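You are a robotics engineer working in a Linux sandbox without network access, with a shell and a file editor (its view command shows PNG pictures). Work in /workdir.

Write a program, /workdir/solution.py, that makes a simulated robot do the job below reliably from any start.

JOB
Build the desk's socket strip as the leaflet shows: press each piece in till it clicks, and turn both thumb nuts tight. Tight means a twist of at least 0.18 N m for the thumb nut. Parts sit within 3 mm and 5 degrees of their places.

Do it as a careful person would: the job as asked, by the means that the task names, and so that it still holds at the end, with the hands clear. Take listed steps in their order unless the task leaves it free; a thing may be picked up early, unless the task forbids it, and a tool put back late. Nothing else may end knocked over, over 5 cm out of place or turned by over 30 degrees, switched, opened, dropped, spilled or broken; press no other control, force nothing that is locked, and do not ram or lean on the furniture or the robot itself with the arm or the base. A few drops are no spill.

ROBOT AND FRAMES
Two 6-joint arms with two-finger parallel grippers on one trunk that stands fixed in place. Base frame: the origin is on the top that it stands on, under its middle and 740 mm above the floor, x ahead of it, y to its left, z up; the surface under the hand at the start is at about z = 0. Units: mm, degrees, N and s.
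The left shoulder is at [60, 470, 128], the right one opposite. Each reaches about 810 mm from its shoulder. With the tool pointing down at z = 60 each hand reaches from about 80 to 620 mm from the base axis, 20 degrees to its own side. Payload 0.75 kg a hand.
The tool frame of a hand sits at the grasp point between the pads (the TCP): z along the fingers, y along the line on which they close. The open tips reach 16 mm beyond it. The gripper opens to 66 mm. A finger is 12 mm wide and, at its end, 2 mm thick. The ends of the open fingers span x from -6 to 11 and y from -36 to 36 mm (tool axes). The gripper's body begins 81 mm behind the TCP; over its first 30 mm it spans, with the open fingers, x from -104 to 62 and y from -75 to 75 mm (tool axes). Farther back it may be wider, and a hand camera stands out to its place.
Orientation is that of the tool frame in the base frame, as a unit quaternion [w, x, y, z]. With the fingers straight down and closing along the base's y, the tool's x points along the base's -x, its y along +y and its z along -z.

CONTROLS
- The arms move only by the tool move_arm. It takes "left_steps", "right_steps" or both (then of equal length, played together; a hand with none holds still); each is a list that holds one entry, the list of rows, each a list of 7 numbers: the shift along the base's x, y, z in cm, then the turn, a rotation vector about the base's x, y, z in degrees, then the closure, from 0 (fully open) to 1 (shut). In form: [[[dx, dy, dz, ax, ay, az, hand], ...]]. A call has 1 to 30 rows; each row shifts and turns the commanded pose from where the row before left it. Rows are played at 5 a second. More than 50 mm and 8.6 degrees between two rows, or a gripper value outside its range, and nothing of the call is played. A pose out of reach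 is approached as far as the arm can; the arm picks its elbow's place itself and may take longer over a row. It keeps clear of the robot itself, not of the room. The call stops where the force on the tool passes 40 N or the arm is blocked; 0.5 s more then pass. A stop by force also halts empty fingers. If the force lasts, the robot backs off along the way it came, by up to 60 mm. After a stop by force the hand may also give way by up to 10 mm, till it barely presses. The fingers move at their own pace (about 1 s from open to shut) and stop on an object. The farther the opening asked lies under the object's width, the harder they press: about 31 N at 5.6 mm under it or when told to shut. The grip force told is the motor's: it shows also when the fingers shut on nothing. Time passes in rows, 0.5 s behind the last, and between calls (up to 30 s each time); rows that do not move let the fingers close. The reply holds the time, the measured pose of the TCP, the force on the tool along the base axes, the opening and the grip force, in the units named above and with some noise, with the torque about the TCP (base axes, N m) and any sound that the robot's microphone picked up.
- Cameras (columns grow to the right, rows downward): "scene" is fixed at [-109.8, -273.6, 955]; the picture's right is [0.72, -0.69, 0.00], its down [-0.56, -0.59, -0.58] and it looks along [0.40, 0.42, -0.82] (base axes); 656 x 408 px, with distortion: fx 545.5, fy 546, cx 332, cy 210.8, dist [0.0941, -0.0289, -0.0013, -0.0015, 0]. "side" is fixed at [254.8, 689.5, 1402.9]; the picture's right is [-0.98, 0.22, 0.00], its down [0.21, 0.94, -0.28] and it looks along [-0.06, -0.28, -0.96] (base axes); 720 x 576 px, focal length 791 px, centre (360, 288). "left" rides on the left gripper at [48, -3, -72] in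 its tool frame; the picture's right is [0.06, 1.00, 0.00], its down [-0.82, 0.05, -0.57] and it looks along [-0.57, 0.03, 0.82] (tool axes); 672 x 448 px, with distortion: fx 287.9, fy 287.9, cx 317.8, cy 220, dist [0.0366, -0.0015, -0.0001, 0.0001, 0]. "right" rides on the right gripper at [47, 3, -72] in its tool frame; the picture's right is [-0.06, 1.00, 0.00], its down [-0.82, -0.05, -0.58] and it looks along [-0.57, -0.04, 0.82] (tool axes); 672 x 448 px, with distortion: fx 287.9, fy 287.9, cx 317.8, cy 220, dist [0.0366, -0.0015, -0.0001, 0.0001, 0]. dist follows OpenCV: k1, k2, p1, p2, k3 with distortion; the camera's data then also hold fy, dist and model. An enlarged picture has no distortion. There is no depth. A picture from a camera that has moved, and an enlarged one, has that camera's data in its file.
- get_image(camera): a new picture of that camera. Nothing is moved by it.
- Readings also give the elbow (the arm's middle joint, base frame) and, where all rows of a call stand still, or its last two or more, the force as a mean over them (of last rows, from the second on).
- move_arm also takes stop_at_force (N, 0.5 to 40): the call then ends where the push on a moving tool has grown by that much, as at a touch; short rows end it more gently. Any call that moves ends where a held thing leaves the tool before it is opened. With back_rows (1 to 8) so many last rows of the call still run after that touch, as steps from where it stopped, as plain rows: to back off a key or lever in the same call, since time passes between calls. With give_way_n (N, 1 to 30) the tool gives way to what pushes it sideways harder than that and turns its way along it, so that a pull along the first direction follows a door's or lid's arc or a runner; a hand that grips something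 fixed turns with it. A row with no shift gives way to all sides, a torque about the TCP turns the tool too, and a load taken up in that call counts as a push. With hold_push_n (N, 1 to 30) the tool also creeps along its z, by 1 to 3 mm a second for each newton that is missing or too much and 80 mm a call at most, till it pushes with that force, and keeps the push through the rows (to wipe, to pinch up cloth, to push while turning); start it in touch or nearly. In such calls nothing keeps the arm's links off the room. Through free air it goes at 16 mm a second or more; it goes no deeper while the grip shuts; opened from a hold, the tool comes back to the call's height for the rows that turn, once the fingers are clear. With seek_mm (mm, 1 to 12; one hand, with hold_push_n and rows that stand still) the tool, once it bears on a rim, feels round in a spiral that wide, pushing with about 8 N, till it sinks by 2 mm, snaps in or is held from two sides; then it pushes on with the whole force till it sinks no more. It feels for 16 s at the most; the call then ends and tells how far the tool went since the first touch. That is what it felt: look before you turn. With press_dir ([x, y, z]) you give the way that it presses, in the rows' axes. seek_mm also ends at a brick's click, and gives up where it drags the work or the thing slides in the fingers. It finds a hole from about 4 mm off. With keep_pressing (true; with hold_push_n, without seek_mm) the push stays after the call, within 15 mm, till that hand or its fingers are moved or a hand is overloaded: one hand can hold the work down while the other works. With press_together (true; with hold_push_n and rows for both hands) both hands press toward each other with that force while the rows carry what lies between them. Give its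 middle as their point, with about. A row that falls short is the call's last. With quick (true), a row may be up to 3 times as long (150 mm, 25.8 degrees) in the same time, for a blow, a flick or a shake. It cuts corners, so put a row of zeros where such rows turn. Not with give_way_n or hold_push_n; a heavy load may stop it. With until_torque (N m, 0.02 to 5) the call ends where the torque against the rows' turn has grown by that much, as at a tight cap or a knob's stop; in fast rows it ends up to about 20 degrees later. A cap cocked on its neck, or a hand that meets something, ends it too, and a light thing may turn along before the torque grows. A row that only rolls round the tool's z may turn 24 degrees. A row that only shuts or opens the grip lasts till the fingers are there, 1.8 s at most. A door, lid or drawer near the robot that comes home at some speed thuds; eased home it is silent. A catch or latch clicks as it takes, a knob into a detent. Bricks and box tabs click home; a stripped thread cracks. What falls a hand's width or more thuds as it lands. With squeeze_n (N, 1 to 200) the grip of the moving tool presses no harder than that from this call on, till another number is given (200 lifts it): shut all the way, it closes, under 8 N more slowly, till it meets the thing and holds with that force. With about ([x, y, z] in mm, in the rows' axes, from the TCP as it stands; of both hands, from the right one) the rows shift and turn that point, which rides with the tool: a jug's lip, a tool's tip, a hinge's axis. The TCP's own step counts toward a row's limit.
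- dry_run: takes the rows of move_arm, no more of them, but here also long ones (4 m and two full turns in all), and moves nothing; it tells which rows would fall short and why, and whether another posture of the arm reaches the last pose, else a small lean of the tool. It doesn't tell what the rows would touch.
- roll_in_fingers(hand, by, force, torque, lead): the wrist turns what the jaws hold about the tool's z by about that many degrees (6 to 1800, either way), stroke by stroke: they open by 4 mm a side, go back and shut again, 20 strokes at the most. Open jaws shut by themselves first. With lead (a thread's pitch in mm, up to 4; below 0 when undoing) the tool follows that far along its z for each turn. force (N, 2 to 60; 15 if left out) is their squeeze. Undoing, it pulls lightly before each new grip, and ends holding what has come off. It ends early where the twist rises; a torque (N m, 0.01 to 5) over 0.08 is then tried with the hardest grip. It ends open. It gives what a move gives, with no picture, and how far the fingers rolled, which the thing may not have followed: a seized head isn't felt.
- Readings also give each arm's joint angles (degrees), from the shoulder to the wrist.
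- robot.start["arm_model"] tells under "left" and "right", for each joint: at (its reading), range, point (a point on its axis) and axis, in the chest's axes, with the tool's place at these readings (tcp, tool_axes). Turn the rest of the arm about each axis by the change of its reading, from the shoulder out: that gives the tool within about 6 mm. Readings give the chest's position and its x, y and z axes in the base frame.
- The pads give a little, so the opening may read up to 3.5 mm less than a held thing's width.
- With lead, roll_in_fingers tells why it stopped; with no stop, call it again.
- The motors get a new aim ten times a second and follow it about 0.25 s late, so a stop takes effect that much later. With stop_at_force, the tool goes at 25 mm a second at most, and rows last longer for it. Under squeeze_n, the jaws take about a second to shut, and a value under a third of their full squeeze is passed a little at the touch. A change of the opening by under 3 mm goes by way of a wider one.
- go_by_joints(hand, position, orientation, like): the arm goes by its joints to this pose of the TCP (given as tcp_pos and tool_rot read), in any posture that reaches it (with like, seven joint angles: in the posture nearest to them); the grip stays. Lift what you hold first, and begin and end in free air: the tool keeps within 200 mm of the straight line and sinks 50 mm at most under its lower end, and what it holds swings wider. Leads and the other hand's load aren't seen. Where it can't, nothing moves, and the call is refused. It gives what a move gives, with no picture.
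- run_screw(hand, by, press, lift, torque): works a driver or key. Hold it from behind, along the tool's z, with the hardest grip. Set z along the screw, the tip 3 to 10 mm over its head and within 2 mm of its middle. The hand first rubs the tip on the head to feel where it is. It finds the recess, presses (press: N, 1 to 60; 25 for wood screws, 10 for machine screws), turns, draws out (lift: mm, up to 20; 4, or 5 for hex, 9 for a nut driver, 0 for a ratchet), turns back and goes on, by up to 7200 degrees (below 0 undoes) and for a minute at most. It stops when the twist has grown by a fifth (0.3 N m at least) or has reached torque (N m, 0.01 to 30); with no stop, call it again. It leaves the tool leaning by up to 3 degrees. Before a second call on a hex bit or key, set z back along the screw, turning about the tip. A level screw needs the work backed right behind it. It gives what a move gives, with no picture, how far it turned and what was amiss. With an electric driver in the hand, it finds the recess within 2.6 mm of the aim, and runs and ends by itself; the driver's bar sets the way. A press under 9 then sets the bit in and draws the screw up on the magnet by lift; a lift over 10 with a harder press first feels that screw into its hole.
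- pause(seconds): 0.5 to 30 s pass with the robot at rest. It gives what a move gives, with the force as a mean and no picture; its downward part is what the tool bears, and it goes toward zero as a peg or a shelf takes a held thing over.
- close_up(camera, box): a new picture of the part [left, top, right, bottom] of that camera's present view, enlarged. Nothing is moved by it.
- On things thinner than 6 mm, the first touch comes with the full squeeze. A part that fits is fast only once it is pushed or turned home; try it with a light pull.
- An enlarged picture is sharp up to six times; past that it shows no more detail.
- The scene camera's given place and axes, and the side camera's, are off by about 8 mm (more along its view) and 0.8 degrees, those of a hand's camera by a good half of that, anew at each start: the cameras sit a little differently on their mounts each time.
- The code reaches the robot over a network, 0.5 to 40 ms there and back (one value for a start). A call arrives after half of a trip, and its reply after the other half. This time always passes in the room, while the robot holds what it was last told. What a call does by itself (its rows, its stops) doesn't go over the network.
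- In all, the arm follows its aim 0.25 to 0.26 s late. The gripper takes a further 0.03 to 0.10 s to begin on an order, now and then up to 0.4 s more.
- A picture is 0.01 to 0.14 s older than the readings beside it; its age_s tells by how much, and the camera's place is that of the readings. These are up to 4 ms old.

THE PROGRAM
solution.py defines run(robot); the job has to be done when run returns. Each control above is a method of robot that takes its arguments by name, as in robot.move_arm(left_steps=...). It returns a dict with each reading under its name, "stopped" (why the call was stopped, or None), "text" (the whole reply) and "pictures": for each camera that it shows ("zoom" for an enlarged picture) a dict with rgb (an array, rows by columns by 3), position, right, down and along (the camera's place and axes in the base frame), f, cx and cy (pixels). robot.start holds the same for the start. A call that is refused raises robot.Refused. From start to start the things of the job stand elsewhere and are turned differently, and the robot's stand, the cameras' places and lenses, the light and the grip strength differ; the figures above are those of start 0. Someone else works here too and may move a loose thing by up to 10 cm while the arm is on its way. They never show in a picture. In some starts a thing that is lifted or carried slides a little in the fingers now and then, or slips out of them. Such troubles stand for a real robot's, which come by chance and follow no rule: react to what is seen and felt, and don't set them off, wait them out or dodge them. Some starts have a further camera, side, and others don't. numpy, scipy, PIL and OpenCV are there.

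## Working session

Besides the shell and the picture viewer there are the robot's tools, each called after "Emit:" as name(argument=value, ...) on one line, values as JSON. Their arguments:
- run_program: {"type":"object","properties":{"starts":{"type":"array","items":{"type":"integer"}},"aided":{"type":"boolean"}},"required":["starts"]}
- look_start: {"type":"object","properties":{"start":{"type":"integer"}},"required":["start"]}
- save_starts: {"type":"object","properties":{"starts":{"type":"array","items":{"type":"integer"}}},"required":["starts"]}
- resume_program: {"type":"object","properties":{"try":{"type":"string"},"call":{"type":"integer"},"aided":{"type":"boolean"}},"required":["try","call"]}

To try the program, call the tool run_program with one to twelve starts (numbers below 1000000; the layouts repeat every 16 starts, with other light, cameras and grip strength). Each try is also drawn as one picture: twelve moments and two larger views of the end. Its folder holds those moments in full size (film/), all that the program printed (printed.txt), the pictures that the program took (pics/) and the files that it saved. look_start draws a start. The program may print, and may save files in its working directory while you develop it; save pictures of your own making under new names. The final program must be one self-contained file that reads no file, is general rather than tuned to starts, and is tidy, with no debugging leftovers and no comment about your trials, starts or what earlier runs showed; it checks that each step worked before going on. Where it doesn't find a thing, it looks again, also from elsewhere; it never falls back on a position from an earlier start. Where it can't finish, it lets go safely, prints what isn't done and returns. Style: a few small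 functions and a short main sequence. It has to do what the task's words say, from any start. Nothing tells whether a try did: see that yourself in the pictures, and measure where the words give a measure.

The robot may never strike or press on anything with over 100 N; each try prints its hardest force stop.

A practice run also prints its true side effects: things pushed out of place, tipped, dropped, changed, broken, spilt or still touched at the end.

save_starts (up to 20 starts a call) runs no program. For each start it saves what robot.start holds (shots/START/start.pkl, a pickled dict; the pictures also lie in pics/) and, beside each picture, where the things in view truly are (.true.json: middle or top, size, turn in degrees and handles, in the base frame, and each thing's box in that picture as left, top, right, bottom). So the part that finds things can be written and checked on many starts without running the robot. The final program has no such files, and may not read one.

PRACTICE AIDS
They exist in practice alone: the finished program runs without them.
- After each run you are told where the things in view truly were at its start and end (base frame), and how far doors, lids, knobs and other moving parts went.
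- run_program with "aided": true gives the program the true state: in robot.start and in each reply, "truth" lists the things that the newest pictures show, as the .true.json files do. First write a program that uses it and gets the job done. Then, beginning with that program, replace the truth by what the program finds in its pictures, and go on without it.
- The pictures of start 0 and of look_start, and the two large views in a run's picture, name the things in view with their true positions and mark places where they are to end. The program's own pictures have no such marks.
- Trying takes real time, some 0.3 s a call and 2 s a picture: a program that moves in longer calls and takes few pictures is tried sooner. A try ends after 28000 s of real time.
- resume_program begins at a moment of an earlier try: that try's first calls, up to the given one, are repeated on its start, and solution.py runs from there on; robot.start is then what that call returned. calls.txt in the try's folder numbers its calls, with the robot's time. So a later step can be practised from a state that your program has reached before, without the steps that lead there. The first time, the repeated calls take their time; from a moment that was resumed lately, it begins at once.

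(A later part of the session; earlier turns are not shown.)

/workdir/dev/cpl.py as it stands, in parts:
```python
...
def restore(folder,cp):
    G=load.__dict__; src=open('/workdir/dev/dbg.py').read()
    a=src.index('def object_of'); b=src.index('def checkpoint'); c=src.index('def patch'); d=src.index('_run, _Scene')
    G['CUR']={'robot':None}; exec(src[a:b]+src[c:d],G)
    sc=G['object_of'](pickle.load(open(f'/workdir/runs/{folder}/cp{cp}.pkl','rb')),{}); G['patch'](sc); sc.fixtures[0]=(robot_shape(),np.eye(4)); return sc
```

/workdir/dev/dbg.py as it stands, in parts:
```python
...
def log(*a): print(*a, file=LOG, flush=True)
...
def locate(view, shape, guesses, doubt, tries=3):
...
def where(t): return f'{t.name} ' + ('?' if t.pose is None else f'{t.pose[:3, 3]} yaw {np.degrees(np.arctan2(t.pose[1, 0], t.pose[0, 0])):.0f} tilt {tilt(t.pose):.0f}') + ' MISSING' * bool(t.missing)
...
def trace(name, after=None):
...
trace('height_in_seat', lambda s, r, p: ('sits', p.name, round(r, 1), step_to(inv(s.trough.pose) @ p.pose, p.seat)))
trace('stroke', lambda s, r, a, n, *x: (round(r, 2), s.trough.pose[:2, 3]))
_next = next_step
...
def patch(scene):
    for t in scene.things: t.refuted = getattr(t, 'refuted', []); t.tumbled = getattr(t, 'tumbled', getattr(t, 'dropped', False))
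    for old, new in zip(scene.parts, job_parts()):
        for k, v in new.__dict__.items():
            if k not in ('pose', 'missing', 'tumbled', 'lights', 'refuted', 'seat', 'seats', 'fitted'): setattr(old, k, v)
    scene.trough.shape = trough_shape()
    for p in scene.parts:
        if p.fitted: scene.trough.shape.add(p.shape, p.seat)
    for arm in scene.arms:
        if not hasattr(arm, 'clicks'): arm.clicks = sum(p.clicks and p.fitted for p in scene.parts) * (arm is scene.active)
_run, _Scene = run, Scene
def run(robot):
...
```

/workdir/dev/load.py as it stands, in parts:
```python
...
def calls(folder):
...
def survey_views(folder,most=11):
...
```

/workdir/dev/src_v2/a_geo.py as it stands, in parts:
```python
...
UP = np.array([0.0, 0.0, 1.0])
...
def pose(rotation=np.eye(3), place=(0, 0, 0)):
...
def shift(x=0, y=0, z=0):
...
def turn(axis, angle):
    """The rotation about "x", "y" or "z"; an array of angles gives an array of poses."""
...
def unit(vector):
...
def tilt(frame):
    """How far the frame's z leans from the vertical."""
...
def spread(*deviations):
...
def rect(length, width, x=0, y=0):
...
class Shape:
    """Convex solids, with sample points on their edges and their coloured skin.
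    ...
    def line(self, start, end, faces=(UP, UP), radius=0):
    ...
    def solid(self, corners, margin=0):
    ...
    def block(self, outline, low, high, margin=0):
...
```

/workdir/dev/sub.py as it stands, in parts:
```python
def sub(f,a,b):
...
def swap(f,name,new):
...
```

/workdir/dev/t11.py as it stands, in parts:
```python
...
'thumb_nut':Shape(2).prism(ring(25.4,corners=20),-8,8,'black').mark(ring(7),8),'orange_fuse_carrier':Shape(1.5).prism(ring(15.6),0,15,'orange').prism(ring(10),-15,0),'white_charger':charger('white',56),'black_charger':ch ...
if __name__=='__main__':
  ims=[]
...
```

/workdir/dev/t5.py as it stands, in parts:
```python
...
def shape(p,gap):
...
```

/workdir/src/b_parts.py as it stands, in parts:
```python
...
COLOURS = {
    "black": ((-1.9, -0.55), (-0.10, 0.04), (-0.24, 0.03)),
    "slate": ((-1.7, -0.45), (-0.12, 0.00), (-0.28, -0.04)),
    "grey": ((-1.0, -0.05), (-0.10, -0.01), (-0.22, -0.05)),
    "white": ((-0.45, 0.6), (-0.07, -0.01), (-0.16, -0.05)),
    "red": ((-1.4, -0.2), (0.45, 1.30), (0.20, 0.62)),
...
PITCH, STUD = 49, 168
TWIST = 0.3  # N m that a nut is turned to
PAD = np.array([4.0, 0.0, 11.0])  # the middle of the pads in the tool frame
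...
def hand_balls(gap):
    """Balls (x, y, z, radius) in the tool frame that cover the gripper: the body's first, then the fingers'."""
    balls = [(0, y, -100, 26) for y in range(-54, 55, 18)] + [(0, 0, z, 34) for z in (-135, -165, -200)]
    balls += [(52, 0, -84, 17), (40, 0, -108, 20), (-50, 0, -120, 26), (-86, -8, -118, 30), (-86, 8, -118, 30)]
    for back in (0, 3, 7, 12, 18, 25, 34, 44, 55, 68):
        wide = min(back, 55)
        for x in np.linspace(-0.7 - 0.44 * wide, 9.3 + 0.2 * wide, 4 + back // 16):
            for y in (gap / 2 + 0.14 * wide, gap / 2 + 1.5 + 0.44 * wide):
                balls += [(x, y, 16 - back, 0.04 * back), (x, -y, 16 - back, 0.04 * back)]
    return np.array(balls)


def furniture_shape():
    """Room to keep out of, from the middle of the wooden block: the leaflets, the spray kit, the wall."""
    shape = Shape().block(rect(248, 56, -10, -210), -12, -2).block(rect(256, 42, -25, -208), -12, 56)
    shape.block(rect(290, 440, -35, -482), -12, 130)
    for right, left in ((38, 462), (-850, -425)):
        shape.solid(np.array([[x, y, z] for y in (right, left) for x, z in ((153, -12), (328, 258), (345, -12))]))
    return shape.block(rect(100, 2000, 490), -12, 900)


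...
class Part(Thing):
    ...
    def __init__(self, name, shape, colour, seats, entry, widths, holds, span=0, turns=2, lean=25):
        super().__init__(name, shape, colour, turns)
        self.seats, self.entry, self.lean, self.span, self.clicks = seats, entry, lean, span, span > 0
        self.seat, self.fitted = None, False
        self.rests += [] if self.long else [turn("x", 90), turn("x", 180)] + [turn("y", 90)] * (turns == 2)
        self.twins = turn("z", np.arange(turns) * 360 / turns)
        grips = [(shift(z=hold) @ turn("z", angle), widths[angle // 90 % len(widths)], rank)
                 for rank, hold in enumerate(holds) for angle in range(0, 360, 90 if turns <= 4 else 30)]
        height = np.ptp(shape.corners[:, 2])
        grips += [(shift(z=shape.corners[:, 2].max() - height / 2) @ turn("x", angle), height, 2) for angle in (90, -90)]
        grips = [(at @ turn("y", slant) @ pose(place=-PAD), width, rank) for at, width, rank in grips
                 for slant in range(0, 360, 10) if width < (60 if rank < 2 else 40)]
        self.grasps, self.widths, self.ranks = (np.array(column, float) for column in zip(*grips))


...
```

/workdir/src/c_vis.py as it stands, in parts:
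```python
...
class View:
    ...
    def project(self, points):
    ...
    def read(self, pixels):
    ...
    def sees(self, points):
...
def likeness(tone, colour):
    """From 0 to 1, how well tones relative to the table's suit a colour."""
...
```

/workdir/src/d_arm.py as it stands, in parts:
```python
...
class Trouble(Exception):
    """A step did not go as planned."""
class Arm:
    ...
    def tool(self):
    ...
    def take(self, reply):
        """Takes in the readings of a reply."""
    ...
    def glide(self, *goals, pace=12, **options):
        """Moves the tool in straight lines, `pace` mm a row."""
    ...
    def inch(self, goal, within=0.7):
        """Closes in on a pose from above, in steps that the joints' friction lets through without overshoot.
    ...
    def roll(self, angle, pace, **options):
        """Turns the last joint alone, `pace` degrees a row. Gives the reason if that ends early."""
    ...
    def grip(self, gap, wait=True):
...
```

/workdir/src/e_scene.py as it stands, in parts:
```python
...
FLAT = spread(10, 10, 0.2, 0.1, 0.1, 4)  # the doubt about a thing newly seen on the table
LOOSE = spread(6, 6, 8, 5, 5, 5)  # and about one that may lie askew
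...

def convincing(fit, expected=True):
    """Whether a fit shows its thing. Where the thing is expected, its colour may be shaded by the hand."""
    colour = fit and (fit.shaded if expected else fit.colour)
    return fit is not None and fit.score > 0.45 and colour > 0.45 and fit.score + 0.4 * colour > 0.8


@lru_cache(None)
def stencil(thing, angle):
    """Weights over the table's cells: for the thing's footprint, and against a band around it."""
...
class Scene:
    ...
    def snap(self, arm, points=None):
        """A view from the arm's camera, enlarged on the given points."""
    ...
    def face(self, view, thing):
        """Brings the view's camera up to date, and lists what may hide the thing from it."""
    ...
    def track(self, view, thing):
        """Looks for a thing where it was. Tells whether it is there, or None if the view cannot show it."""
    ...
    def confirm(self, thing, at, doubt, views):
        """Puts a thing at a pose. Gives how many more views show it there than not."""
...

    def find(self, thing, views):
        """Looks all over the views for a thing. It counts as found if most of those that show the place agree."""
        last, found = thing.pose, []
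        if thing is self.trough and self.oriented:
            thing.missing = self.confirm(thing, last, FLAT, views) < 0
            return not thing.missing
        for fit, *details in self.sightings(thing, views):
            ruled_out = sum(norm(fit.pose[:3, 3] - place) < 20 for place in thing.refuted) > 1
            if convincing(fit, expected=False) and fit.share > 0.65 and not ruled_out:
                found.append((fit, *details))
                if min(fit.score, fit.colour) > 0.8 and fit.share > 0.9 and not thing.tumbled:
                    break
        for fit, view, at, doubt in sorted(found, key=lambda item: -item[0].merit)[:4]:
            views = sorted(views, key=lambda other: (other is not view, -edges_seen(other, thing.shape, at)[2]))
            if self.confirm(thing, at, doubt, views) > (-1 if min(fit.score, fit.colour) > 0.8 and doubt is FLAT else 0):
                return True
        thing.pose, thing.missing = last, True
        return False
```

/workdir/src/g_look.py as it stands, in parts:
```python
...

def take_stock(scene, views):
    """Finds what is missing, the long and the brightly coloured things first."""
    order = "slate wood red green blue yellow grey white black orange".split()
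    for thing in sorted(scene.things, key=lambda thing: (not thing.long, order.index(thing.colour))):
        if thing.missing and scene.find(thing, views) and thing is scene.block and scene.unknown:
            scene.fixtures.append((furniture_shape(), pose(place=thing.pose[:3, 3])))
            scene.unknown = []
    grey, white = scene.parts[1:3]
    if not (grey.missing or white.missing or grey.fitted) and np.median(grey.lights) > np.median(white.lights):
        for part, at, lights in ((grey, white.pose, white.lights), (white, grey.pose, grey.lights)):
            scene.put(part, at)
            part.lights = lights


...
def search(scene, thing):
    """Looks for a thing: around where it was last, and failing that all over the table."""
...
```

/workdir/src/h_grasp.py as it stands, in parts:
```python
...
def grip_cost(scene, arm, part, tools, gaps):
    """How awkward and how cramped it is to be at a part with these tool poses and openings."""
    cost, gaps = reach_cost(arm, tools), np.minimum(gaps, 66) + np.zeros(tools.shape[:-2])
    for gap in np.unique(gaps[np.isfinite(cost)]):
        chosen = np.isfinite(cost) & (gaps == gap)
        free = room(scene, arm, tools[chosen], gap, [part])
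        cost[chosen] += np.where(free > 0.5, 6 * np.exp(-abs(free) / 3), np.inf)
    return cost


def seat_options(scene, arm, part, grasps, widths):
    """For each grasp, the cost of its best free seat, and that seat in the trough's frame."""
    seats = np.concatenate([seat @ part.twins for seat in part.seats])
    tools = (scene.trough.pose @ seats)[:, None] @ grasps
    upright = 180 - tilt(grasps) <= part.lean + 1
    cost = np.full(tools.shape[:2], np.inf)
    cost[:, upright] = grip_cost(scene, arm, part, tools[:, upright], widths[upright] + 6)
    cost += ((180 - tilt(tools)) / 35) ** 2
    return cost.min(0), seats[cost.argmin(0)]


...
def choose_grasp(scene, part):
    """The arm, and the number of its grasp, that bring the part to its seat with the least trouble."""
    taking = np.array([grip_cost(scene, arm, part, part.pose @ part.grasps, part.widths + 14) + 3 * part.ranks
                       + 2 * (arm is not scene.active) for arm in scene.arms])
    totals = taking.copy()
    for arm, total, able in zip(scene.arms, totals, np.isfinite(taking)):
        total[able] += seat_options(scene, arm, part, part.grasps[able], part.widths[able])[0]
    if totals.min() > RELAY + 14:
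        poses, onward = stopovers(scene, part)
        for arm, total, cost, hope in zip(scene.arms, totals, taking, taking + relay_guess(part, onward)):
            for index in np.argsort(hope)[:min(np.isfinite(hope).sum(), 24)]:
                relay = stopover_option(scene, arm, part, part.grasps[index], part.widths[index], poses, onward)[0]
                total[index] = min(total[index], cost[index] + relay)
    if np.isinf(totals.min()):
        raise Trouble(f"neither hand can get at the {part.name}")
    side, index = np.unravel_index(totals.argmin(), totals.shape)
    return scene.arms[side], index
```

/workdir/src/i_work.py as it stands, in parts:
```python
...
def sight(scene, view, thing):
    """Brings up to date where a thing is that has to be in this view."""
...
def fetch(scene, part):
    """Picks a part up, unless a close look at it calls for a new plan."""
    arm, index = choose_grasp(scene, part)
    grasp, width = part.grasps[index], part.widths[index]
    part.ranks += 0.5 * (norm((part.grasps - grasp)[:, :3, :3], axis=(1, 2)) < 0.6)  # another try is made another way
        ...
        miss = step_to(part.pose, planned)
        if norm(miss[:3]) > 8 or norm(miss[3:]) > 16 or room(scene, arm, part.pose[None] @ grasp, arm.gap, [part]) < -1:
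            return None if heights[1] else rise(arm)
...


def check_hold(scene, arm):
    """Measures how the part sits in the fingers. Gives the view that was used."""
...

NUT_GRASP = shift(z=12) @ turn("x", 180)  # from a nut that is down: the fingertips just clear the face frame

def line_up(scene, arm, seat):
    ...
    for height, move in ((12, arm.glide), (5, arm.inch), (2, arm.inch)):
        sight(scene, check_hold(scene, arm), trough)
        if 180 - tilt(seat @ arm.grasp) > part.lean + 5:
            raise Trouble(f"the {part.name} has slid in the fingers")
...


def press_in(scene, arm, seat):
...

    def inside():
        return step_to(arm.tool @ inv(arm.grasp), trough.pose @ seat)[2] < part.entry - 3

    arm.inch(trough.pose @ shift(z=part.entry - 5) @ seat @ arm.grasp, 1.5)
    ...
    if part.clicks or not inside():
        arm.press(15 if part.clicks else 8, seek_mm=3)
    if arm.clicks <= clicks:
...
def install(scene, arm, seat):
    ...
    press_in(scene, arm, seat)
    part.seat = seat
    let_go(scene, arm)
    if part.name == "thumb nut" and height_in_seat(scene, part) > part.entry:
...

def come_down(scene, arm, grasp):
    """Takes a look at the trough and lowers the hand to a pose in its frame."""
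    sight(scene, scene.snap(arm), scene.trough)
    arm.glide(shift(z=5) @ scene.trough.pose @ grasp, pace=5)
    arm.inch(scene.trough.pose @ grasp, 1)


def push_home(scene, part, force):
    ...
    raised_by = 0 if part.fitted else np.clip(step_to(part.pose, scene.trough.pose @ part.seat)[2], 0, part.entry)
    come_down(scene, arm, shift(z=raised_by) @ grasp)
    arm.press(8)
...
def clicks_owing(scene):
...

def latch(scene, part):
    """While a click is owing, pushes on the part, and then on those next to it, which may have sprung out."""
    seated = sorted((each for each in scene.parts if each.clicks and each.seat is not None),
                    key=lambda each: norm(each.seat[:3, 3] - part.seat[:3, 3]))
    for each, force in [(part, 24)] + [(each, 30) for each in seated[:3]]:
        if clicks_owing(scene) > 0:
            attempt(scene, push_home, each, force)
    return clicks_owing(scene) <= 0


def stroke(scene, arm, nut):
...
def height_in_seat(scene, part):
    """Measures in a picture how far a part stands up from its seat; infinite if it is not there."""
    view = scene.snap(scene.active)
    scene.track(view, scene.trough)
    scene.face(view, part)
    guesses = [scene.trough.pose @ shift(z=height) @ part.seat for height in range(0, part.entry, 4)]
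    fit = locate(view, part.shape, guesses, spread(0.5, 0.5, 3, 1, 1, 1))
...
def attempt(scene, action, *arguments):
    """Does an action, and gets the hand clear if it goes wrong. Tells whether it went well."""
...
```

```bash
cd /workdir && cat dev/t47.py; grep -c "" runs/021_start*/printed.txt; cat runs/021_start{17,19,21,26,27,31}/printed.txt | sort | uniq -c | sort -rn | head -20
```

```text
from load import *
rows=[]
for folder in ['021_start16','021_start17','021_start18','021_start19','004_start4','021_start21','016_start6','021_start23','021_start24','016_start9','021_start26','021_start27','016_start12','016_start13','021_start31']:
    try:
        start,L=calls(folder); sc,V=survey_views(folder); sc.find(sc.block,V); b=sc.block.pose[:3,3]
    except Exception as e: print(folder,repr(e)); continue
    G=np.stack(np.meshgrid(b[1]+np.arange(650,-650,-2.),b[0]+np.arange(260,110,-2.))[::-1],-1); pts=level(G.reshape(-1,2),0)
    out=np.zeros((len(pts),3),np.uint8); best=np.full(len(pts),1e9)
    for v in V:
        sc.face(v,None); v.blockers=v.blockers[-1:]; ok=v.sees(pts); d=norm(pts-v.camera[:3,3],axis=1); ok&=d<best; u=v.project(pts[ok]).astype(int); out[ok]=v.rgb[u[:,1],u[:,0],::-1]; best[ok]=d[ok]
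    im=out.reshape(*G.shape[:2],3).copy()
    for y in (38,462,-425): cv2.line(im,(int((650-y)/2),40),(int((650-y)/2),75),(0,0,255),1)
    cv2.line(im,(0,53),(650,53),(0,0,255),1); cv2.putText(im,f'{folder[9:]} {b[0]:.0f},{b[1]:.0f}',(380,68),0,.45,(255,0,0),1); rows.append(im)
rows+=[rows[0]*0]*(len(rows)%2); n=len(rows)//2
cv2.imwrite('/workdir/v/a.png',np.hstack([np.vstack(rows[:n]),np.vstack(rows[n:])]))
runs/021_start16/printed.txt:3
runs/021_start17/printed.txt:3
runs/021_start18/printed.txt:2
runs/021_start19/printed.txt:2
runs/021_start21/printed.txt:1
runs/021_start23/printed.txt:17
runs/021_start24/printed.txt:14
runs/021_start26/printed.txt:2
runs/021_start27/printed.txt:3
runs/021_start31/printed.txt:2
      6 The socket strip is built.
      3 Trouble: the thumb nut is not where it was.
      1 Trouble: the white charger is not down in its seat.
      1 Trouble: the trough is not where it was.
      1 Trouble: the left arm was stopped.
      1 Trouble: the black charger is not where it was.
```

```bash
cd /workdir/dev && time python3 t47.py
```

```text
004_start4 FileNotFoundError(2, 'No such file or directory')
real	1m35.513s
user	1m32.312s
sys	0m2.710s
```

View /workdir/v/a.png

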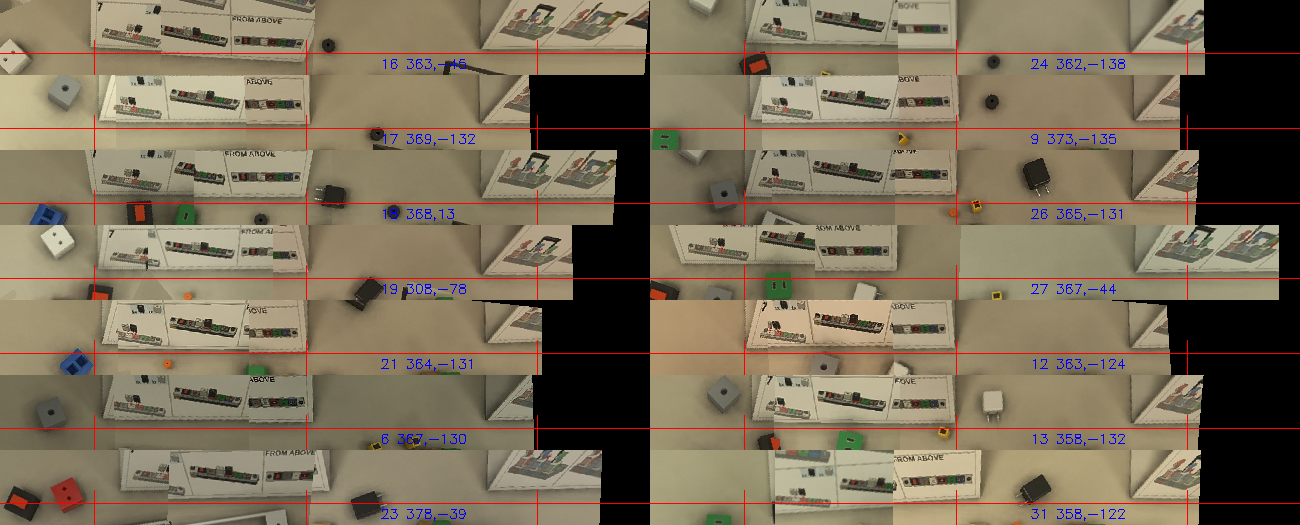

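```bash
cd /workdir/dev && cat > t49.py <<'E'
from load import *
from multiprocessing import Pool
F=['021_start16','021_start17','021_start18','021_start19','021_start21','016_start6','021_start23','021_start24','016_start9','021_start26','021_start27','016_start12','016_start13','021_start31','016_start14']
def one(folder):
    try:
        sc,V=survey_views(folder); sc.find(sc.block,V); b=sc.block.pose[:3,3]
    except Exception as e: return None
    ys=np.arange(-200,750,3.); zs=np.arange(-10,200,3.)
    G=np.array([[[153+(z+12)*175/270,y,z] for y in ys] for z in zs])+b
    out=[]
    for v in V:
        sc.face(v,None); v.blockers=v.blockers[-1:]; ok=v.sees(G.reshape(-1,3)).reshape(G.shape[:2])
        out.append((v.read(v.project(G)),ok))
    return folder,b,out
if __name__=='__main__':
    with Pool(4) as p: R=[r for r in p.map(one,F) if r]
    pickle.dump(R,open('/tmp/leaf.pkl','wb'))
E
nproc; time python3 t49.py; cat > t50.py <<'E'
from load import *
R=pickle.load(open('/tmp/leaf.pkl','rb')); rows=[]
for folder,b,out in R:
    T=np.array([t for t,ok in out]); OK=np.array([ok for t,ok in out])
    odd=1-np.exp(-0.5*((T[...,1]/0.025)**2+(T[...,2]/0.05)**2))
    m=(odd*OK).sum(0)/np.maximum(OK.sum(0),1); im=np.dstack([m*255]*3).astype(np.uint8); im[OK.sum(0)==0]=(90,0,0)
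    im=cv2.resize(im[::-1,::-1],None,fx=2,fy=1.5); cv2.putText(im,folder[9:],(5,15),0,.5,(0,255,255),1)
    for y in (38,462): cv2.line(im,(int((750-y)/1.5),90),(int((750-y)/1.5),105),(0,0,255),1)
    rows.append(im)
rows+=[rows[0]*0]*(len(rows)%2); n=len(rows)//2
cv2.imwrite('/workdir/v/a.png',np.hstack([np.vstack(rows[:n]),np.vstack(rows[n:])]))
E
python3 t50.py
```

```text
2
real	0m45.721s
user	1m24.592s
sys	0m4.036s
```

View /workdir/v/a.png

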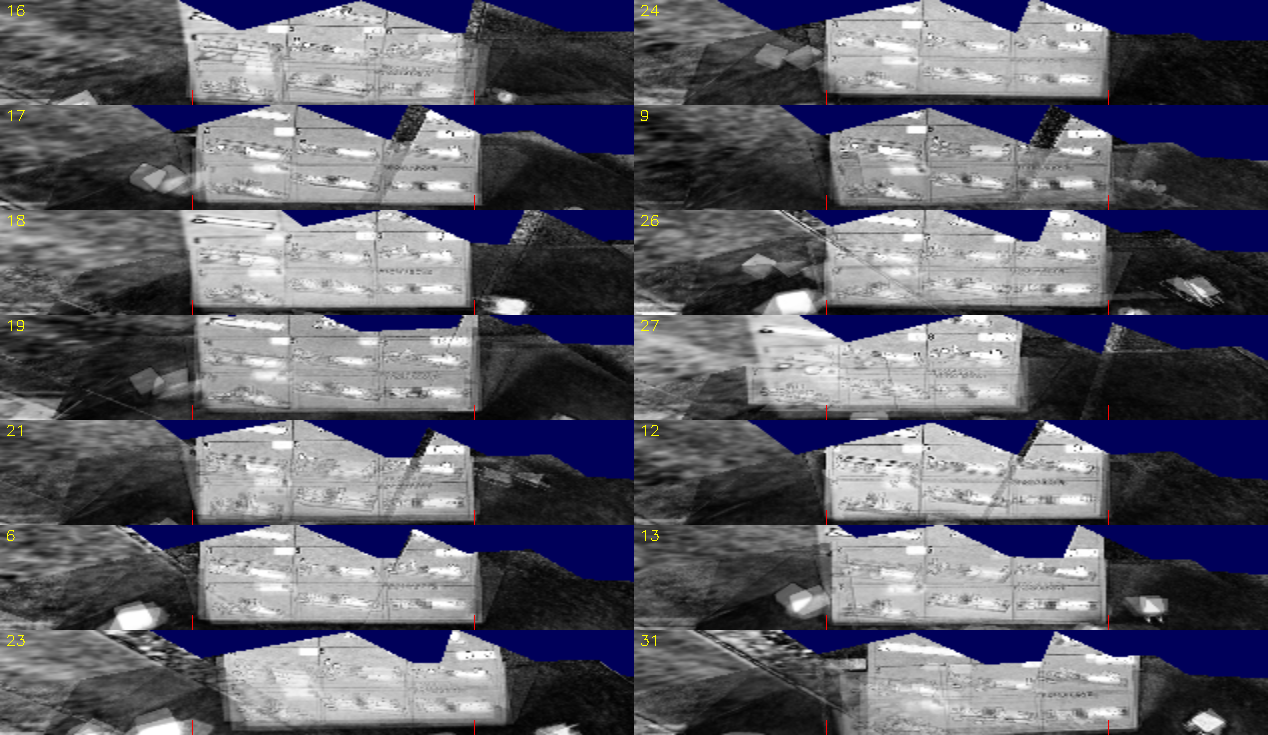

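```bash
cd /workdir/dev && cp -r ../src src_v3 && cat sub.py && cat > t51.py <<'E'
from load import *
COLOURS['table']=((-1.5,0.5),(-0.02,0.02),(-0.035,0.035))
R=pickle.load(open('/tmp/leaf.pkl','rb')); ys=np.arange(-200,750,3.)
for folder,b,out in R:
    T=np.array([t for t,ok in out])[:,7:28:4]; OK=np.array([ok for t,ok in out])[:,7:28:4]
    bare=((likeness(T,'table')-0.5)*OK).sum((0,1))/np.maximum(OK.sum((0,1)),1)
    c=np.convolve(bare,np.ones(141),'same'); k=c.argmin(); print(folder,ys[k]-250,round(c[k],1),round(c[k+8]-c[k],1),round(c[k-8]-c[k],1))
E
python3 t51.py
```

```text
def sub(f,a,b):
    f=f if '/' in f else '/workdir/src/'+f
    s=open(f).read(); assert s.count(a)==1,(f,a,s.count(a)); open(f,'w').write(s.replace(a,b))
def swap(f,name,new):
    import re
    f='/workdir/src/'+f; s=open(f).read(); m=re.search(r'^( *)def '+name+r'\(.*?(?=^(?:\1def |\1@|def |class |# ---|[A-Z@])|\Z)',s,re.S|re.M); assert m,name
    tail=m[0][len(m[0].rstrip('\n')):]; open(f,'w').write(s[:m.start()]+(new.strip('\n')+tail if new else '')+s[m.end():])
021_start16 3.0 -19.7 2.9 3.1
021_start17 -6.0 -11.3 1.6 4.0
021_start18 3.0 -17.7 3.7 3.5
021_start19 -6.0 9.7 1.6 1.9
021_start21 0.0 -8.5 2.6 3.4
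016_start6 -12.0 -14.5 2.2 3.3
021_start23 -48.0 -11.1 3.1 2.4
021_start24 3.0 -10.8 2.5 2.5
016_start9 -6.0 13.3 1.8 1.7
021_start26 3.0 -5.1 0.2 2.9
021_start27 120.0 -3.1 2.4 2.4
016_start12 3.0 -23.7 3.5 4.1
016_start13 39.0 -18.0 2.0 0.2
021_start31 -45.0 -12.7 1.6 3.2
```

```bash
cd /workdir/dev && cat > t51.py <<'E'
from load import *
R=pickle.load(open('/tmp/leaf.pkl','rb')); ys=np.arange(-200,750,3.)
for rows in (slice(7,28,4),slice(12,36,4)):
  for name,f in (('chroma',lambda T:np.minimum(norm(T[...,1:]*[2,1],axis=-1),0.08)/.08),('blue',lambda T:np.clip(-T[...,2],0,0.07)/.07)):
    for flank in (0,10,25):
        res=[];mar=[]
        for folder,b,out in R:
            T=np.array([t for t,ok in out])[:,rows]; OK=np.array([ok for t,ok in out])[:,rows]
            p=(f(T)*OK).sum((0,1))/np.maximum(OK.sum((0,1)),1)
            c=np.convolve(p,np.r_[-np.ones(flank),np.ones(141),-np.ones(flank)],'same'); k=c.argmax(); res.append(int(ys[k]-250)); mar.append(c[k]-np.r_[c[:k-8],c[k+9:]].max())
        print(rows.start,name,flank,res,round(min(mar),1))
E
python3 t51.py
```

```text
7 chroma 0 [3, -6, 3, -6, 0, -12, -48, 3, -9, 3, 120, 3, 3, -45] 1.8
7 chroma 10 [3, -6, 3, -12, 0, -12, -54, 0, -9, 3, 120, 3, 3, -45] 3.8
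7 chroma 25 [3, -6, 3, -12, 0, -12, -54, 0, -9, 3, 117, 3, 3, -45] 1.2
7 blue 0 [3, -6, 3, -12, -3, -12, -54, 0, -9, 3, 120, 3, 3, -45] 2.8
7 blue 10 [3, -6, 3, -12, -3, -12, -54, 0, -6, 3, 120, 3, 0, -45] 5.8
7 blue 25 [3, -6, 3, -12, -3, -12, -54, 0, -6, 3, 120, 3, 3, -45] 3.0
12 chroma 0 [3, -6, 3, -6, 0, -12, -48, 3, -9, 3, 120, 3, 3, -45] 2.1
12 chroma 10 [3, -6, 3, -12, 0, -12, -48, 0, -9, 3, 120, 3, 3, -45] 3.4
12 chroma 25 [3, -6, 3, -9, 0, -12, -54, 0, -9, 3, 120, 3, 3, -45] 1.9
12 blue 0 [6, -6, 3, -9, 0, -12, -51, 3, -6, 3, 120, 3, 3, -45] 2.9
12 blue 10 [6, -6, 3, -12, 0, -12, -51, 0, -6, 3, 120, 3, 3, -45] 6.5
12 blue 25 [3, -6, 3, -12, 0, -12, -51, 0, -6, 3, 120, 3, 3, -45] 4.6
```

```bash
cd /workdir && ls runs/021_start27/film | head -20; python3 - <<'E'
import cv2,glob
fs=sorted(glob.glob('runs/021_start27/film/*'))
print(cv2.imread(fs[0]).shape)
import numpy as np
a=cv2.imread('start0/pics/000_scene.png'); b=cv2.imread(fs[8]); c=cv2.imread(fs[10])
h=520
cv2.imwrite('v/a.png',np.hstack([cv2.resize(i,(int(i.shape[1]*h/i.shape[0]),h)) for i in (b,c)]))
E
grep -n -B14 -A3 "was stopped" runs/021_start27/log.txt | cut -c1-170 | head -30
```

```text
00_0s.png
01_47s.png
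02_131s.png
03_183s.png
04_287s.png
05_400s.png
06_612s.png
07_837s.png
08_1031s.png
09_1220s.png
10_1500s.png
11_1727s.png
(400, 640, 3)
556-  #1045 {'hold_push_n': 15, 'seek_mm': 3} t: 1632.1 | mean force: [-0.2, 0.11, 9.06] | finger_gap: 35.9 | went: [0.1, -0.4, -6.3] | heard: snap | stopped in row 15: s
557-   -> (array([-0.1,  0.7,  0.2,  0.5,  1.3, -0.4]), 'clicks', 8)
558-== cp1048 cpu=312 white charger
559- height_in_seat #1048 t=1637.8 white charger [269.  204.7  51.6] yaw 91 tilt 1
560-     f1049_253.jpg trough s0.58 c0.74 sh0.09 m3.2 [ 0.7  0.1 -0.4 -0.   0.1 -0. ]
561-     f1049_254.jpg white charger s0.85 c0.93 sh0.52 m4.1 [ 1.1 -0.5  1.1  0.8  0.3 -0.3]
562-   -> ('sits', 'white charger', np.float64(1.1), array([ 0.5,  1.1,  1.1, -0.3,  0.8, -0.3]))
563-== cp1049 cpu=313 black charger
564- fetch #1049 t=1637.8 black charger [155.  208.1   9.5] yaw 138 tilt 90
565-     f1052_255.jpg black charger s0.86 c0.96 sh1.00 m6.4 [-0.2 -0.7  0.4 -0.5  0.4 -0.3]
566-     f1052_256.jpg black charger s0.39 c0.91 sh1.00 m0.9 [-2.2  4.9 -0.6 -0.1  0.2  0.3]
567-     f1054_257.jpg black charger s0.87 c0.92 sh1.00 m5.8 [-0.5 -0.3  0.8 -0.6  0.7 -0.1]
568-     f1054_258.jpg black charger s0.37 c0.90 sh1.00 m-0.1 [ 1.6  7.1 -2.9  0.3 -0.1  2.6]
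569-  #1061  t: 1657.0 | finger_gap: 50.9 | stopped in row 1: the force on the tool passed its limit at 44 N
570:!! #1061 Trouble('the left arm was stopped')
571- recover #1061 t=1657.0 left
572-== cp1063 cpu=315 black charger
573- fetch #1063 t=1659.6 black charger [155.1 208.1   9.5] yaw 138 tilt 90
```

View /workdir/v/a.png

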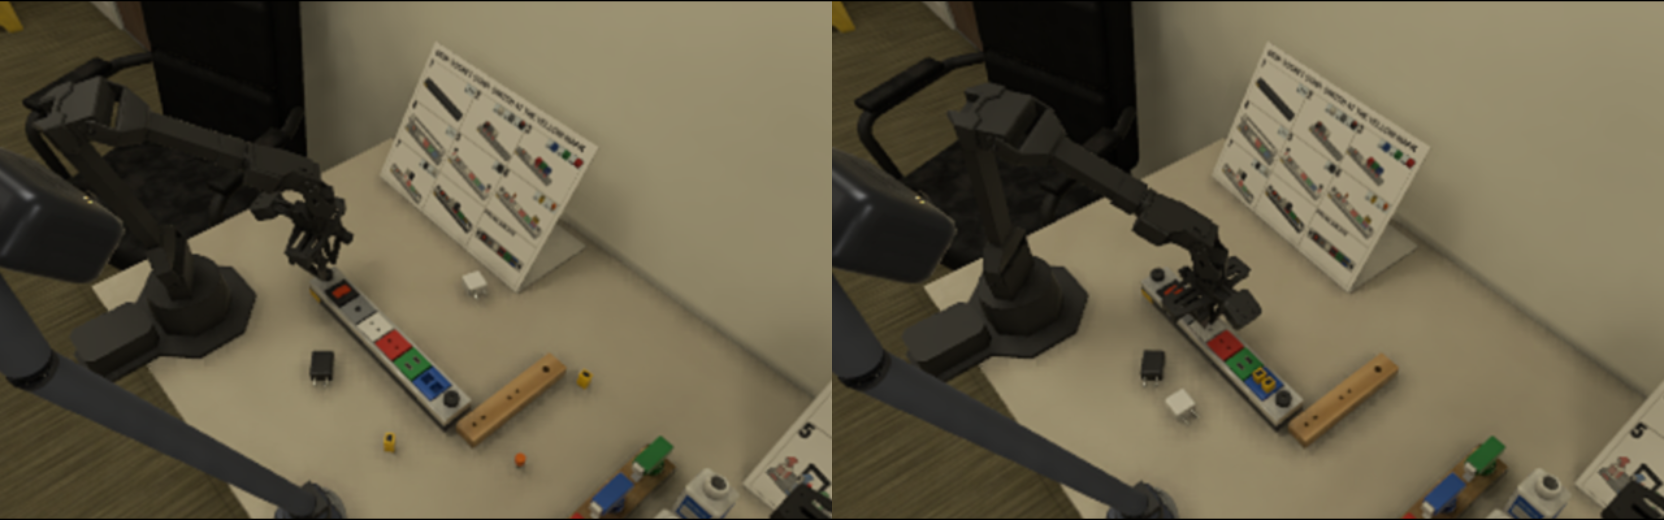

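```bash
cd /workdir/dev && cat > e1.py <<'E'
from sub import *
# hand model, leaflets
sub('b_parts.py','''    for back in (0, 3, 7,''','''    balls += [(x, side * y, z, 16) for x in (-10, 10) for side in (-1, 1) for y, z in ((64, -92), (gap / 2 + 28, -70))]
    for back in (0, 3, 7,''')
swap('b_parts.py','furniture_shape','''
def furniture_shape(leaflet):
    """Room to keep out of, from the middle of the wooden block: the spray kit, the leaflets, the wall."""
    shape = Shape().block(rect(248, 56, -10, -210), -12, -2).block(rect(256, 42, -25, -208), -12, 56)
    shape.block(rect(290, 440, -35, -482), -12, 130)
    for right, left in ((leaflet - 220, leaflet + 220), (-745, -305)):
        shape.solid(np.array([[x, y, z] for y in (right, left) for x, z in ((153, -12), (328, 258), (345, -12))]))
    return shape.block(rect(100, 2000, 490), -12, 900)
''')
sub('g_look.py','''def take_stock(scene, views):''','''def leaflet_offset(scene, views):
    """How far left of the block the middle of the big leaflet is. Its paper is bluer than the table."""
    offsets, paper, seen = np.arange(-200, 750, 3), 0, 0
    slope = scene.block.pose[:3, 3] + [(161 + 0.65 * z, y, z) for y in offsets for z in range(26, 98, 12)]
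    for view in views:
        scene.face(view, None)
        shown = view.sees(slope).reshape(len(offsets), -1)
        paper += (shown * np.clip(-view.read(view.project(slope))[0, :, 2], 0, 0.07).reshape(shown.shape)).sum(1)
        seen += shown.sum(1)
    return offsets[np.convolve(paper / np.maximum(seen, 1), np.repeat([-1, 1, -1], [10, 141, 10]), "same").argmax()]


def take_stock(scene, views):''')
sub('g_look.py','furniture_shape(), pose','furniture_shape(leaflet_offset(scene, views)), pose')
# judging fits
swap('e_scene.py','convincing','''
def convincing(fit, expected=True):
    """Whether a fit shows its thing. Where the thing is expected, shade and glare may spoil its colour."""
    if fit is None:
        return False
    colour = fit.shaded if expected else fit.colour
    return fit.score > 0.45 and colour > (0.3 if expected and fit.score > 0.7 else 0.45) and fit.score + 0.4 * colour > 0.8
''')
sub('e_scene.py','''    def find(self, thing, views):
        """Looks all over the views for a thing. It counts as found if most of those that show the place agree."""
        last, found = thing.pose, []
        if thing is self.trough and self.oriented:
            thing.missing = self.confirm(thing, last, FLAT, views) < 0
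            return not thing.missing
''','''    def regain_trough(self, views):
        """Looks for the trough where it was, and failing that for one with about its heading nearby."""
        trough, last = self.trough, self.trough.pose
        if self.confirm(trough, last, FLAT, views) >= 0:
            return True
        for view in views:
            self.face(view, trough)
            fit = locate(view, trough.shape, last @ turn("z", np.arange(-30, 31, 2)), spread(50, 50, 0.2, 0.1, 0.1, 2))
            if convincing(fit) and self.confirm(trough, fit.pose, FLAT, views) > 1:
                return True
        trough.pose, trough.missing = last, True
        return False

    def find(self, thing, views):
        """Looks all over the views for a thing. It counts as found if most of those that show the place agree."""
        if thing is self.trough and self.oriented:
            return self.regain_trough(views)
        last, found = thing.pose, []
''')
sub('e_scene.py','''            if self.confirm(thing, at, doubt, views) > (-1 if min(fit.score, fit.colour) > 0.8 and doubt is FLAT else 0):
                return True
''','''            votes = self.confirm(thing, at, LOOSE if thing.tumbled else FLAT, views)
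            if thing.tumbled and doubt is FLAT and abs(thing.pose[2, 3] - at[2, 3]) < 4:
                votes = self.confirm(thing, at, FLAT, views)
            if votes > (-1 if min(fit.score, fit.colour) > 0.8 and not thing.tumbled else 0):
                return True
''')
# grasps
sub('h_grasp.py','''        cost[chosen] += np.where(free > 0.5, 6 * np.exp(-abs(free) / 3), np.inf)''','''        cost[chosen] += np.select([free > 0.5, free > -2], [6 * np.exp(-abs(free) / 3), 35], np.inf)''')
sub('h_grasp.py','''def seat_options(scene, arm, part, grasps, widths):''','''def blindness(arm, part, grasps):
    """The cost of grasps from which the camera sees a tall part end on, or its seat edge on."""
    slant = np.degrees(np.arccos(-grasps[:, 2, :3] @ unit(PAD - arm.lens.camera[:3, 3])))
    return (part.shape.radius / 13) ** 2 * np.exp(-(slant / 15) ** 2) + 8 * (slant > 82)


def seat_options(scene, arm, part, grasps, widths):''')
sub('h_grasp.py','part.lean + 1','part.lean + 4')
sub('h_grasp.py','''    cost += ((180 - tilt(tools)) / 35) ** 2
''','''    cost += ((180 - tilt(tools)) / 35) ** 2 + blindness(arm, part, grasps) * part.clicks
''')
sub('h_grasp.py','''        raise Trouble(f"neither hand can get at the {part.name}")''','''        part.missing, part.tumbled, part.refuted = True, True, part.refuted + [part.pose[:3, 3]]
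        raise Trouble(f"neither hand can get at the {part.name}")''')
sub('i_work.py','arm.gap, [part]) < -1:','arm.gap, [part]) < -3:')
sub('i_work.py','part.lean + 5:','part.lean + 8:')
swap('i_work.py','rise','''
def rise(arm, height=45):
    goal = shift(z=height) @ arm.tool
    for _ in range(3):
        if arm.tool[2, 3] < min(goal[2, 3] - height / 3, 130):
            arm.glide(goal)
''')
sub('i_work.py','''[2] < part.entry - 3
''','''[2] < part.entry * (0.5 if part.clicks else 0.75)
''')
sub('i_work.py','seek_mm=3)','seek_mm=3 + arm.misses)')
sub('i_work.py','''    part.seat = seat
    let_go''','''    part.seat, part.turned = seat, 0
    let_go''')
sub('b_parts.py','self.seat, self.fitted = None, False','self.seat, self.fitted, self.turned = None, False, 0')
sub('i_work.py','''shift(z=12) @ turn("x", 180)  # from a nut that is down: the fingertips just clear the face frame''','''shift(z=13) @ turn("x", 180)  # once the nut is down, the fingertips just clear the face frame''')
swap('i_work.py','come_down','''
def come_down(scene, arm, grasp):
    """Lowers the hand to a pose in the trough's frame."""
    arm.glide(shift(z=5) @ scene.trough.pose @ grasp, pace=5)
    arm.inch(scene.trough.pose @ grasp, 1)
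''')
sub('i_work.py','''    come_down(scene, arm, shift(z=raised_by) @ grasp)''','''    sight(scene, scene.snap(arm), scene.trough)
    come_down(scene, arm, shift(z=raised_by) @ grasp)''')
swap('i_work.py','latch','''
def latch(scene, part):
    """While a click is owing, pushes on the part, and once that is down on its neighbours, which may have sprung out."""
    seated = sorted((each for each in scene.parts if each.clicks and each.seat is not None),
                    key=lambda each: norm(each.seat[:3, 3] - part.seat[:3, 3]))
    for each, force in [(part, 24)] + [(each, 30) for each in seated[:3]]:
        if clicks_owing(scene) > 0 and (each is part or height_in_seat(scene, part) < 2.5):
            attempt(scene, push_home, each, force)
    return clicks_owing(scene) <= 0
''')
swap('i_work.py','stroke','''
def grip_nut(scene, arm, nut):
    """Takes a new grip on a nut with the wrist wound back. Gives how far the nut stands up, as seen and as reckoned."""
    arm.roll(-162 - arm.joints[5], 22)
    arm.roll(12, 6)
    heights = [height_in_seat(scene, nut), max(7 - nut.turned / 360, 0)]
    height, (x, y) = max(np.mean(heights, where=np.isfinite(heights)), 0), (inv(scene.trough.pose) @ arm.tool)[:2, 0]
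    come_down(scene, arm, pose(place=nut.seat[:3, 3] + height * UP) @ turn("z", np.degrees(np.arctan2(y, x))) @ NUT_GRASP)
    arm.grip(0)
    if abs(arm.gap + 1.5 - nut.widths[0]) > 2.5:
        if np.isinf(heights[0]) and not nut.turned:
            nut.seat = None
        raise Trouble("the fingers did not close on the thumb nut")
    return height


def stroke(scene, arm, nut):
    """Turns a nut on by one sweep of the wrist, slowly once it resists. Gives the twist that it bore when down.

    A nut that resists while it still stands high has caught askew, and is turned back.
    """
    height, idle, twists = grip_nut(scene, arm, nut), arm.twist, [0]
    if not arm.roll(265, 12, until_torque=0.2) and arm.twist - idle < 0.15:
        nut.turned += 265
    elif height > 3:
        arm.roll(-166 - arm.joints[5], 8)
    else:
        while len(twists) < 17 and twists[-1] < TWIST:
            arm.roll(2.5, 3)
            twists.append(arm.twist - idle)
    arm.grip(40)
    rise(arm, 27)
    return max(twists)
''')
E
python3 e1.py; grep -n "twist" ../src/d_arm.py; cat > t52.py <<'E'
from load import *
F=[];I=[]
for folder in sorted(glob.glob('../runs/021_start*'))[:6]:
    start,L=calls(folder)
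    for n,(name,kw,r) in enumerate(L):
        if name!='move_arm': continue
        s='left' if 'left_steps' in kw else 'right'; rows=kw[s+'_steps'][0]
        if len(rows)==1 and len(kw)==1: F.append(r[s+'_contact_force'][2])
        if 'until_torque' in kw:
            tw=lambda r:r[s+'_wrist_torque'][2]
            k=n-1
            while L[k][0]!='close_up': k-=1
            I.append((tw(L[k-1][2]),tw(L[n-1][2]),tw(r)))
F=np.array(F); print(len(F),np.percentile(F,[1,50,90,95,99]),np.sort(F)[-25:]); I=np.array(I); ok=abs(I[:,2])<0.1; print(I[ok].mean(0),I[ok].std(0),np.corrcoef(I[ok].T), (I[ok,2]-I[ok,0]).std(),(I[ok,2]-I[ok,1]).std())
E
python3 t52.py
```

```text
76:        self.twist = -self.reading[:3, 2] @ reply[self.side + "_wrist_torque"]
1933 [-2.17  0.8   4.6   9.08 15.47] [14.8 14.8 14.8 15.1 15.4 15.5 15.6 15.7 15.7 15.8 16.  16.1 16.8 16.8 16.8 17.1 17.3 17.5 18.1 18.2 18.4 19.3 20.9 21.1 22.6]
[ 0.01 -0.    0.03] [0.02 0.03 0.03] [[ 1.    0.02  0.15]
 [ 0.02  1.   -0.04]
 [ 0.15 -0.04  1.  ]] 0.037457185727923385 0.04536161230751625
```

```bash
cd /workdir && python3 - <<'E'
import glob,re,collections
n=0
for f in sorted(glob.glob('runs/021_start*/log.txt')):
    L=open(f).read().split('\n')
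    for i,l in enumerate(L):
        if l.startswith(' height_in_seat'):
            n+=1
            m=re.search(r'trough s(\S+) c(\S+)',L[i+1])
            if not m or float(m[1])<0.56 or float(m[2])<0.45: print(f[5:16],l[:60],L[i+1][:80])
print(n)
E
```

```text
021_start31  height_in_seat #325 t=485.0 thumb nut [306.2 -57.3  52.6] y      f326_110.jpg trough s0.68 c0.35 sh0.42 m3.9 [-0.  -4.9  1.   0.2 -0.4 -0.8]
021_start31  height_in_seat #477 t=701.7 thumb nut [303.  -59.8  47.4] y      f478_122.jpg trough s0.84 c0.40 sh0.23 m6.1 [-1.2 -0.7  1.2  0.1  1.   0.4]
158
```

```bash
cd /workdir/dev && cat > e2.py <<'E'
from sub import *
sub('b_parts.py','TWIST = 0.3  # N m that a nut is turned to','TWIST = 0.33  # N m that a nut is turned to, as read with the friction of the wrist in it')
sub('i_work.py','''        if np.isinf(heights[0]) and not nut.turned:''','''        if np.isinf(heights[0]) and (arm.gap < 15 or not nut.turned):''')
sub('i_work.py','''    height, idle, twists = grip_nut(scene, arm, nut), arm.twist, [0]
    if not arm.roll(265, 12, until_torque=0.2) and arm.twist - idle < 0.15:''','''    height, twists = grip_nut(scene, arm, nut), [0]
    if not arm.roll(265, 12, until_torque=0.2) and arm.twist < 0.16:''')
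sub('i_work.py','twists.append(arm.twist - idle)','twists.append(arm.twist)')
sub('i_work.py','''    scene.track(view, scene.trough)
    scene.face(view, part)
    guesses''','''    sight(scene, view, scene.trough)
    scene.face(view, part)
    guesses''')
sub('i_work.py','''        sight(scene, check_hold(scene, arm), trough)
        if 180''','''        view = check_hold(scene, arm)
        if height < 12 or scene.track(view, trough) is False:
            sight(scene, view, trough)
        if 180''')
sub('/workdir/dev/dbg.py',"""'seat', 'seats', 'fitted'): setattr(old, k, v)""","""'seat', 'seats', 'fitted', 'turned') or not hasattr(old, k): setattr(old, k, v)""")
sub('/workdir/dev/dbg.py',"""    for arm in scene.arms:
        if not hasattr(arm, 'clicks')""","""    for arm in scene.arms:
        arm.take({**CUR['robot'].start, 'heard': None})
        if not hasattr(arm, 'clicks')""")
sub('/workdir/dev/dbg.py',"trace('stroke',","trace('grip_nut', lambda s, r, a, n: ('height', round(r, 1), 'gap', a.gap))\ntrace('stroke',")
E
python3 e2.py; sed -n '/^def line_up/,/^def press_in/p' ../src/i_work.py; cat t17.py; cat t41.py | head -40
```

```text
def line_up(scene, arm, seat):
    """Brings the held part to just above the mouth of its seat."""
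    part, trough = arm.held, scene.trough
    travel(scene, arm, trough.pose @ shift(z=part.entry + 24) @ seat @ arm.grasp)
    for height, move in ((12, arm.glide), (5, arm.inch), (2, arm.inch)):
        view = check_hold(scene, arm)
        if height < 12 or scene.track(view, trough) is False:
            sight(scene, view, trough)
        if 180 - tilt(seat @ arm.grasp) > part.lean + 8:
            raise Trouble(f"the {part.name} has slid in the fingers")
        move(trough.pose @ shift(z=part.entry + height) @ seat @ arm.grasp)


def press_in(scene, arm, seat):
from load import *
import load
for st in map(int,sys.argv[1:]) if sys.argv[1:] else [0]+list(range(2,15)):
    rb=Shown(); rb.start=pickle.load(open(f'/workdir/shots/{st}/start.pkl','rb')); sc=Scene(rb); tr=truth(st); used=[]; sc.unknown=[]
    for th in sc.things[1:]:
        t=[t for t in tr if th.name in t['name'] and t not in used][0]; used.append(t); sc.put(th,true_pose(th,t))
    B={0:(362,-40),2:(367,19),3:(314,-83),4:(318,-83),5:(362,-138),6:(361,-134),7:(363,-31),8:(370,-131),10:(370,-134),12:(368,-132),13:(365,-137)}.get(st)
    if B: sc.put(sc.block,shift(*B,12)); sc.fixtures.append((furniture_shape(),shift(*B,12)))
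    out=[]; t0=time.process_time()
    for p in sc.parts:
        o=p.name[:3]+p.name.split()[-1][0]+':'
        for k in range(4):
            try: arm,i=choose_grasp(sc,p)
            except Trouble: o+='STUCK'; break
            sc.active=arm; g=p.grasps[i]; o+=f'{arm.side[0].upper()}{180-tilt(p.pose@g):.0f}'
            (c,),(seat,)=seat_options(sc,arm,p,g[None],p.widths[i:i+1])
            if c>RELAY+8:
                c2,at=stopover_option(sc,arm,p,g,p.widths[i],*stopovers(sc,p))
                if c2<c: p.pose=at; o+=f'>{180-tilt(at@g):.0f}({at[0,3]:.0f},{at[1,3]:.0f},{tilt(at):.0f})'; continue
            o+=f'>{180-tilt(seat@g):.0f}c{c:.0f}'; break
        p.pose=None; sc.trough.shape.add(p.shape,seat); p.seats[:]=[s for s in p.seats if norm(s[:3,3]-seat[:3,3])>1]; out.append(o)
    print(st,f'{time.process_time()-t0:.0f}s',' '.join(out),flush=True)
# random drop placements: can the planner get each part to its seat?
from load import *
import load
rng=np.random.default_rng(int(sys.argv[1])); tally={}
def plan(sc,p):
    o=''
    for k in range(5):
        try: arm,i=choose_grasp(sc,p)
        except Trouble: return o+'STUCK',None
        sc.active=arm; g=p.grasps[i]; o+=f'{arm.side[0].upper()}{180-tilt(p.pose@g):.0f}'
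        (c,),(seat,)=seat_options(sc,arm,p,g[None],p.widths[i:i+1])
        if c>RELAY+8:
            c2,at=stopover_option(sc,arm,p,g,p.widths[i],*stopovers(sc,p))
            if c2<c: p.pose=at; o+=f'>{180-tilt(at@g):.0f}({at[0,3]:.0f},{at[1,3]:.0f},{tilt(at):.0f})'; continue
        return o+f'>{180-tilt(seat@g):.0f}c{c:.0f}',seat
    return o+'LOOP',None
for st in map(int,sys.argv[2:]):
    rb=Shown(); rb.start=pickle.load(open(f'/workdir/shots/{st}/start.pkl','rb')); sc=Scene(rb); tr=truth(st); used=[]; sc.unknown=[]
    for th in sc.things[1:]:
        t=[t for t in tr if th.name in t['name'] and t not in used][0]; used.append(t); sc.put(th,true_pose(th,t))
    B={0:(362,-40),2:(367,19),3:(314,-83),4:(318,-83),5:(362,-138),6:(361,-134),7:(363,-31),8:(370,-131),10:(370,-134),12:(368,-132),13:(365,-137)}.get(st)
    if B: sc.put(sc.block,shift(*B,12)); sc.fixtures.append((furniture_shape(),shift(*B,12)))
    for p in sc.parts:
        home=p.pose
        if not p.long:
          for r in rng.permutation(len(p.rests))[:2]:
            while True:
                xy=home[:2,3]+(sc.trough.pose[:2,3]-home[:2,3])*rng.random()+rng.normal(0,40,2)
                at=shift(*xy)@turn('z',rng.random()*360)@p.lying(p.rests[r])
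                if sc.spare_room(p,apply(at,np.r_[p.shape.corners,p.shape.edges[:,:3]])).min()>0: break
            p.pose=at; t0=time.process_time(); o,seat=plan(sc,p); key='STUCK' if 'STUCK' in o else 'LOOP' if 'LOOP' in o else o.count('(')
            tally[key]=tally.get(key,0)+1
            if seat is None or key>2 or os.environ.get('V'): print(st,p.name,'rest',r,xy.round(),'room %.0f'%sc.spare_room(p,apply(at,p.shape.corners)).min(),o,f'{time.process_time()-t0:.0f}s',flush=True)
        seat=p.seats[0]; p.pose=None; sc.trough.shape.add(p.shape,seat); p.seats[:]=p.seats[1:]
print(tally)
```

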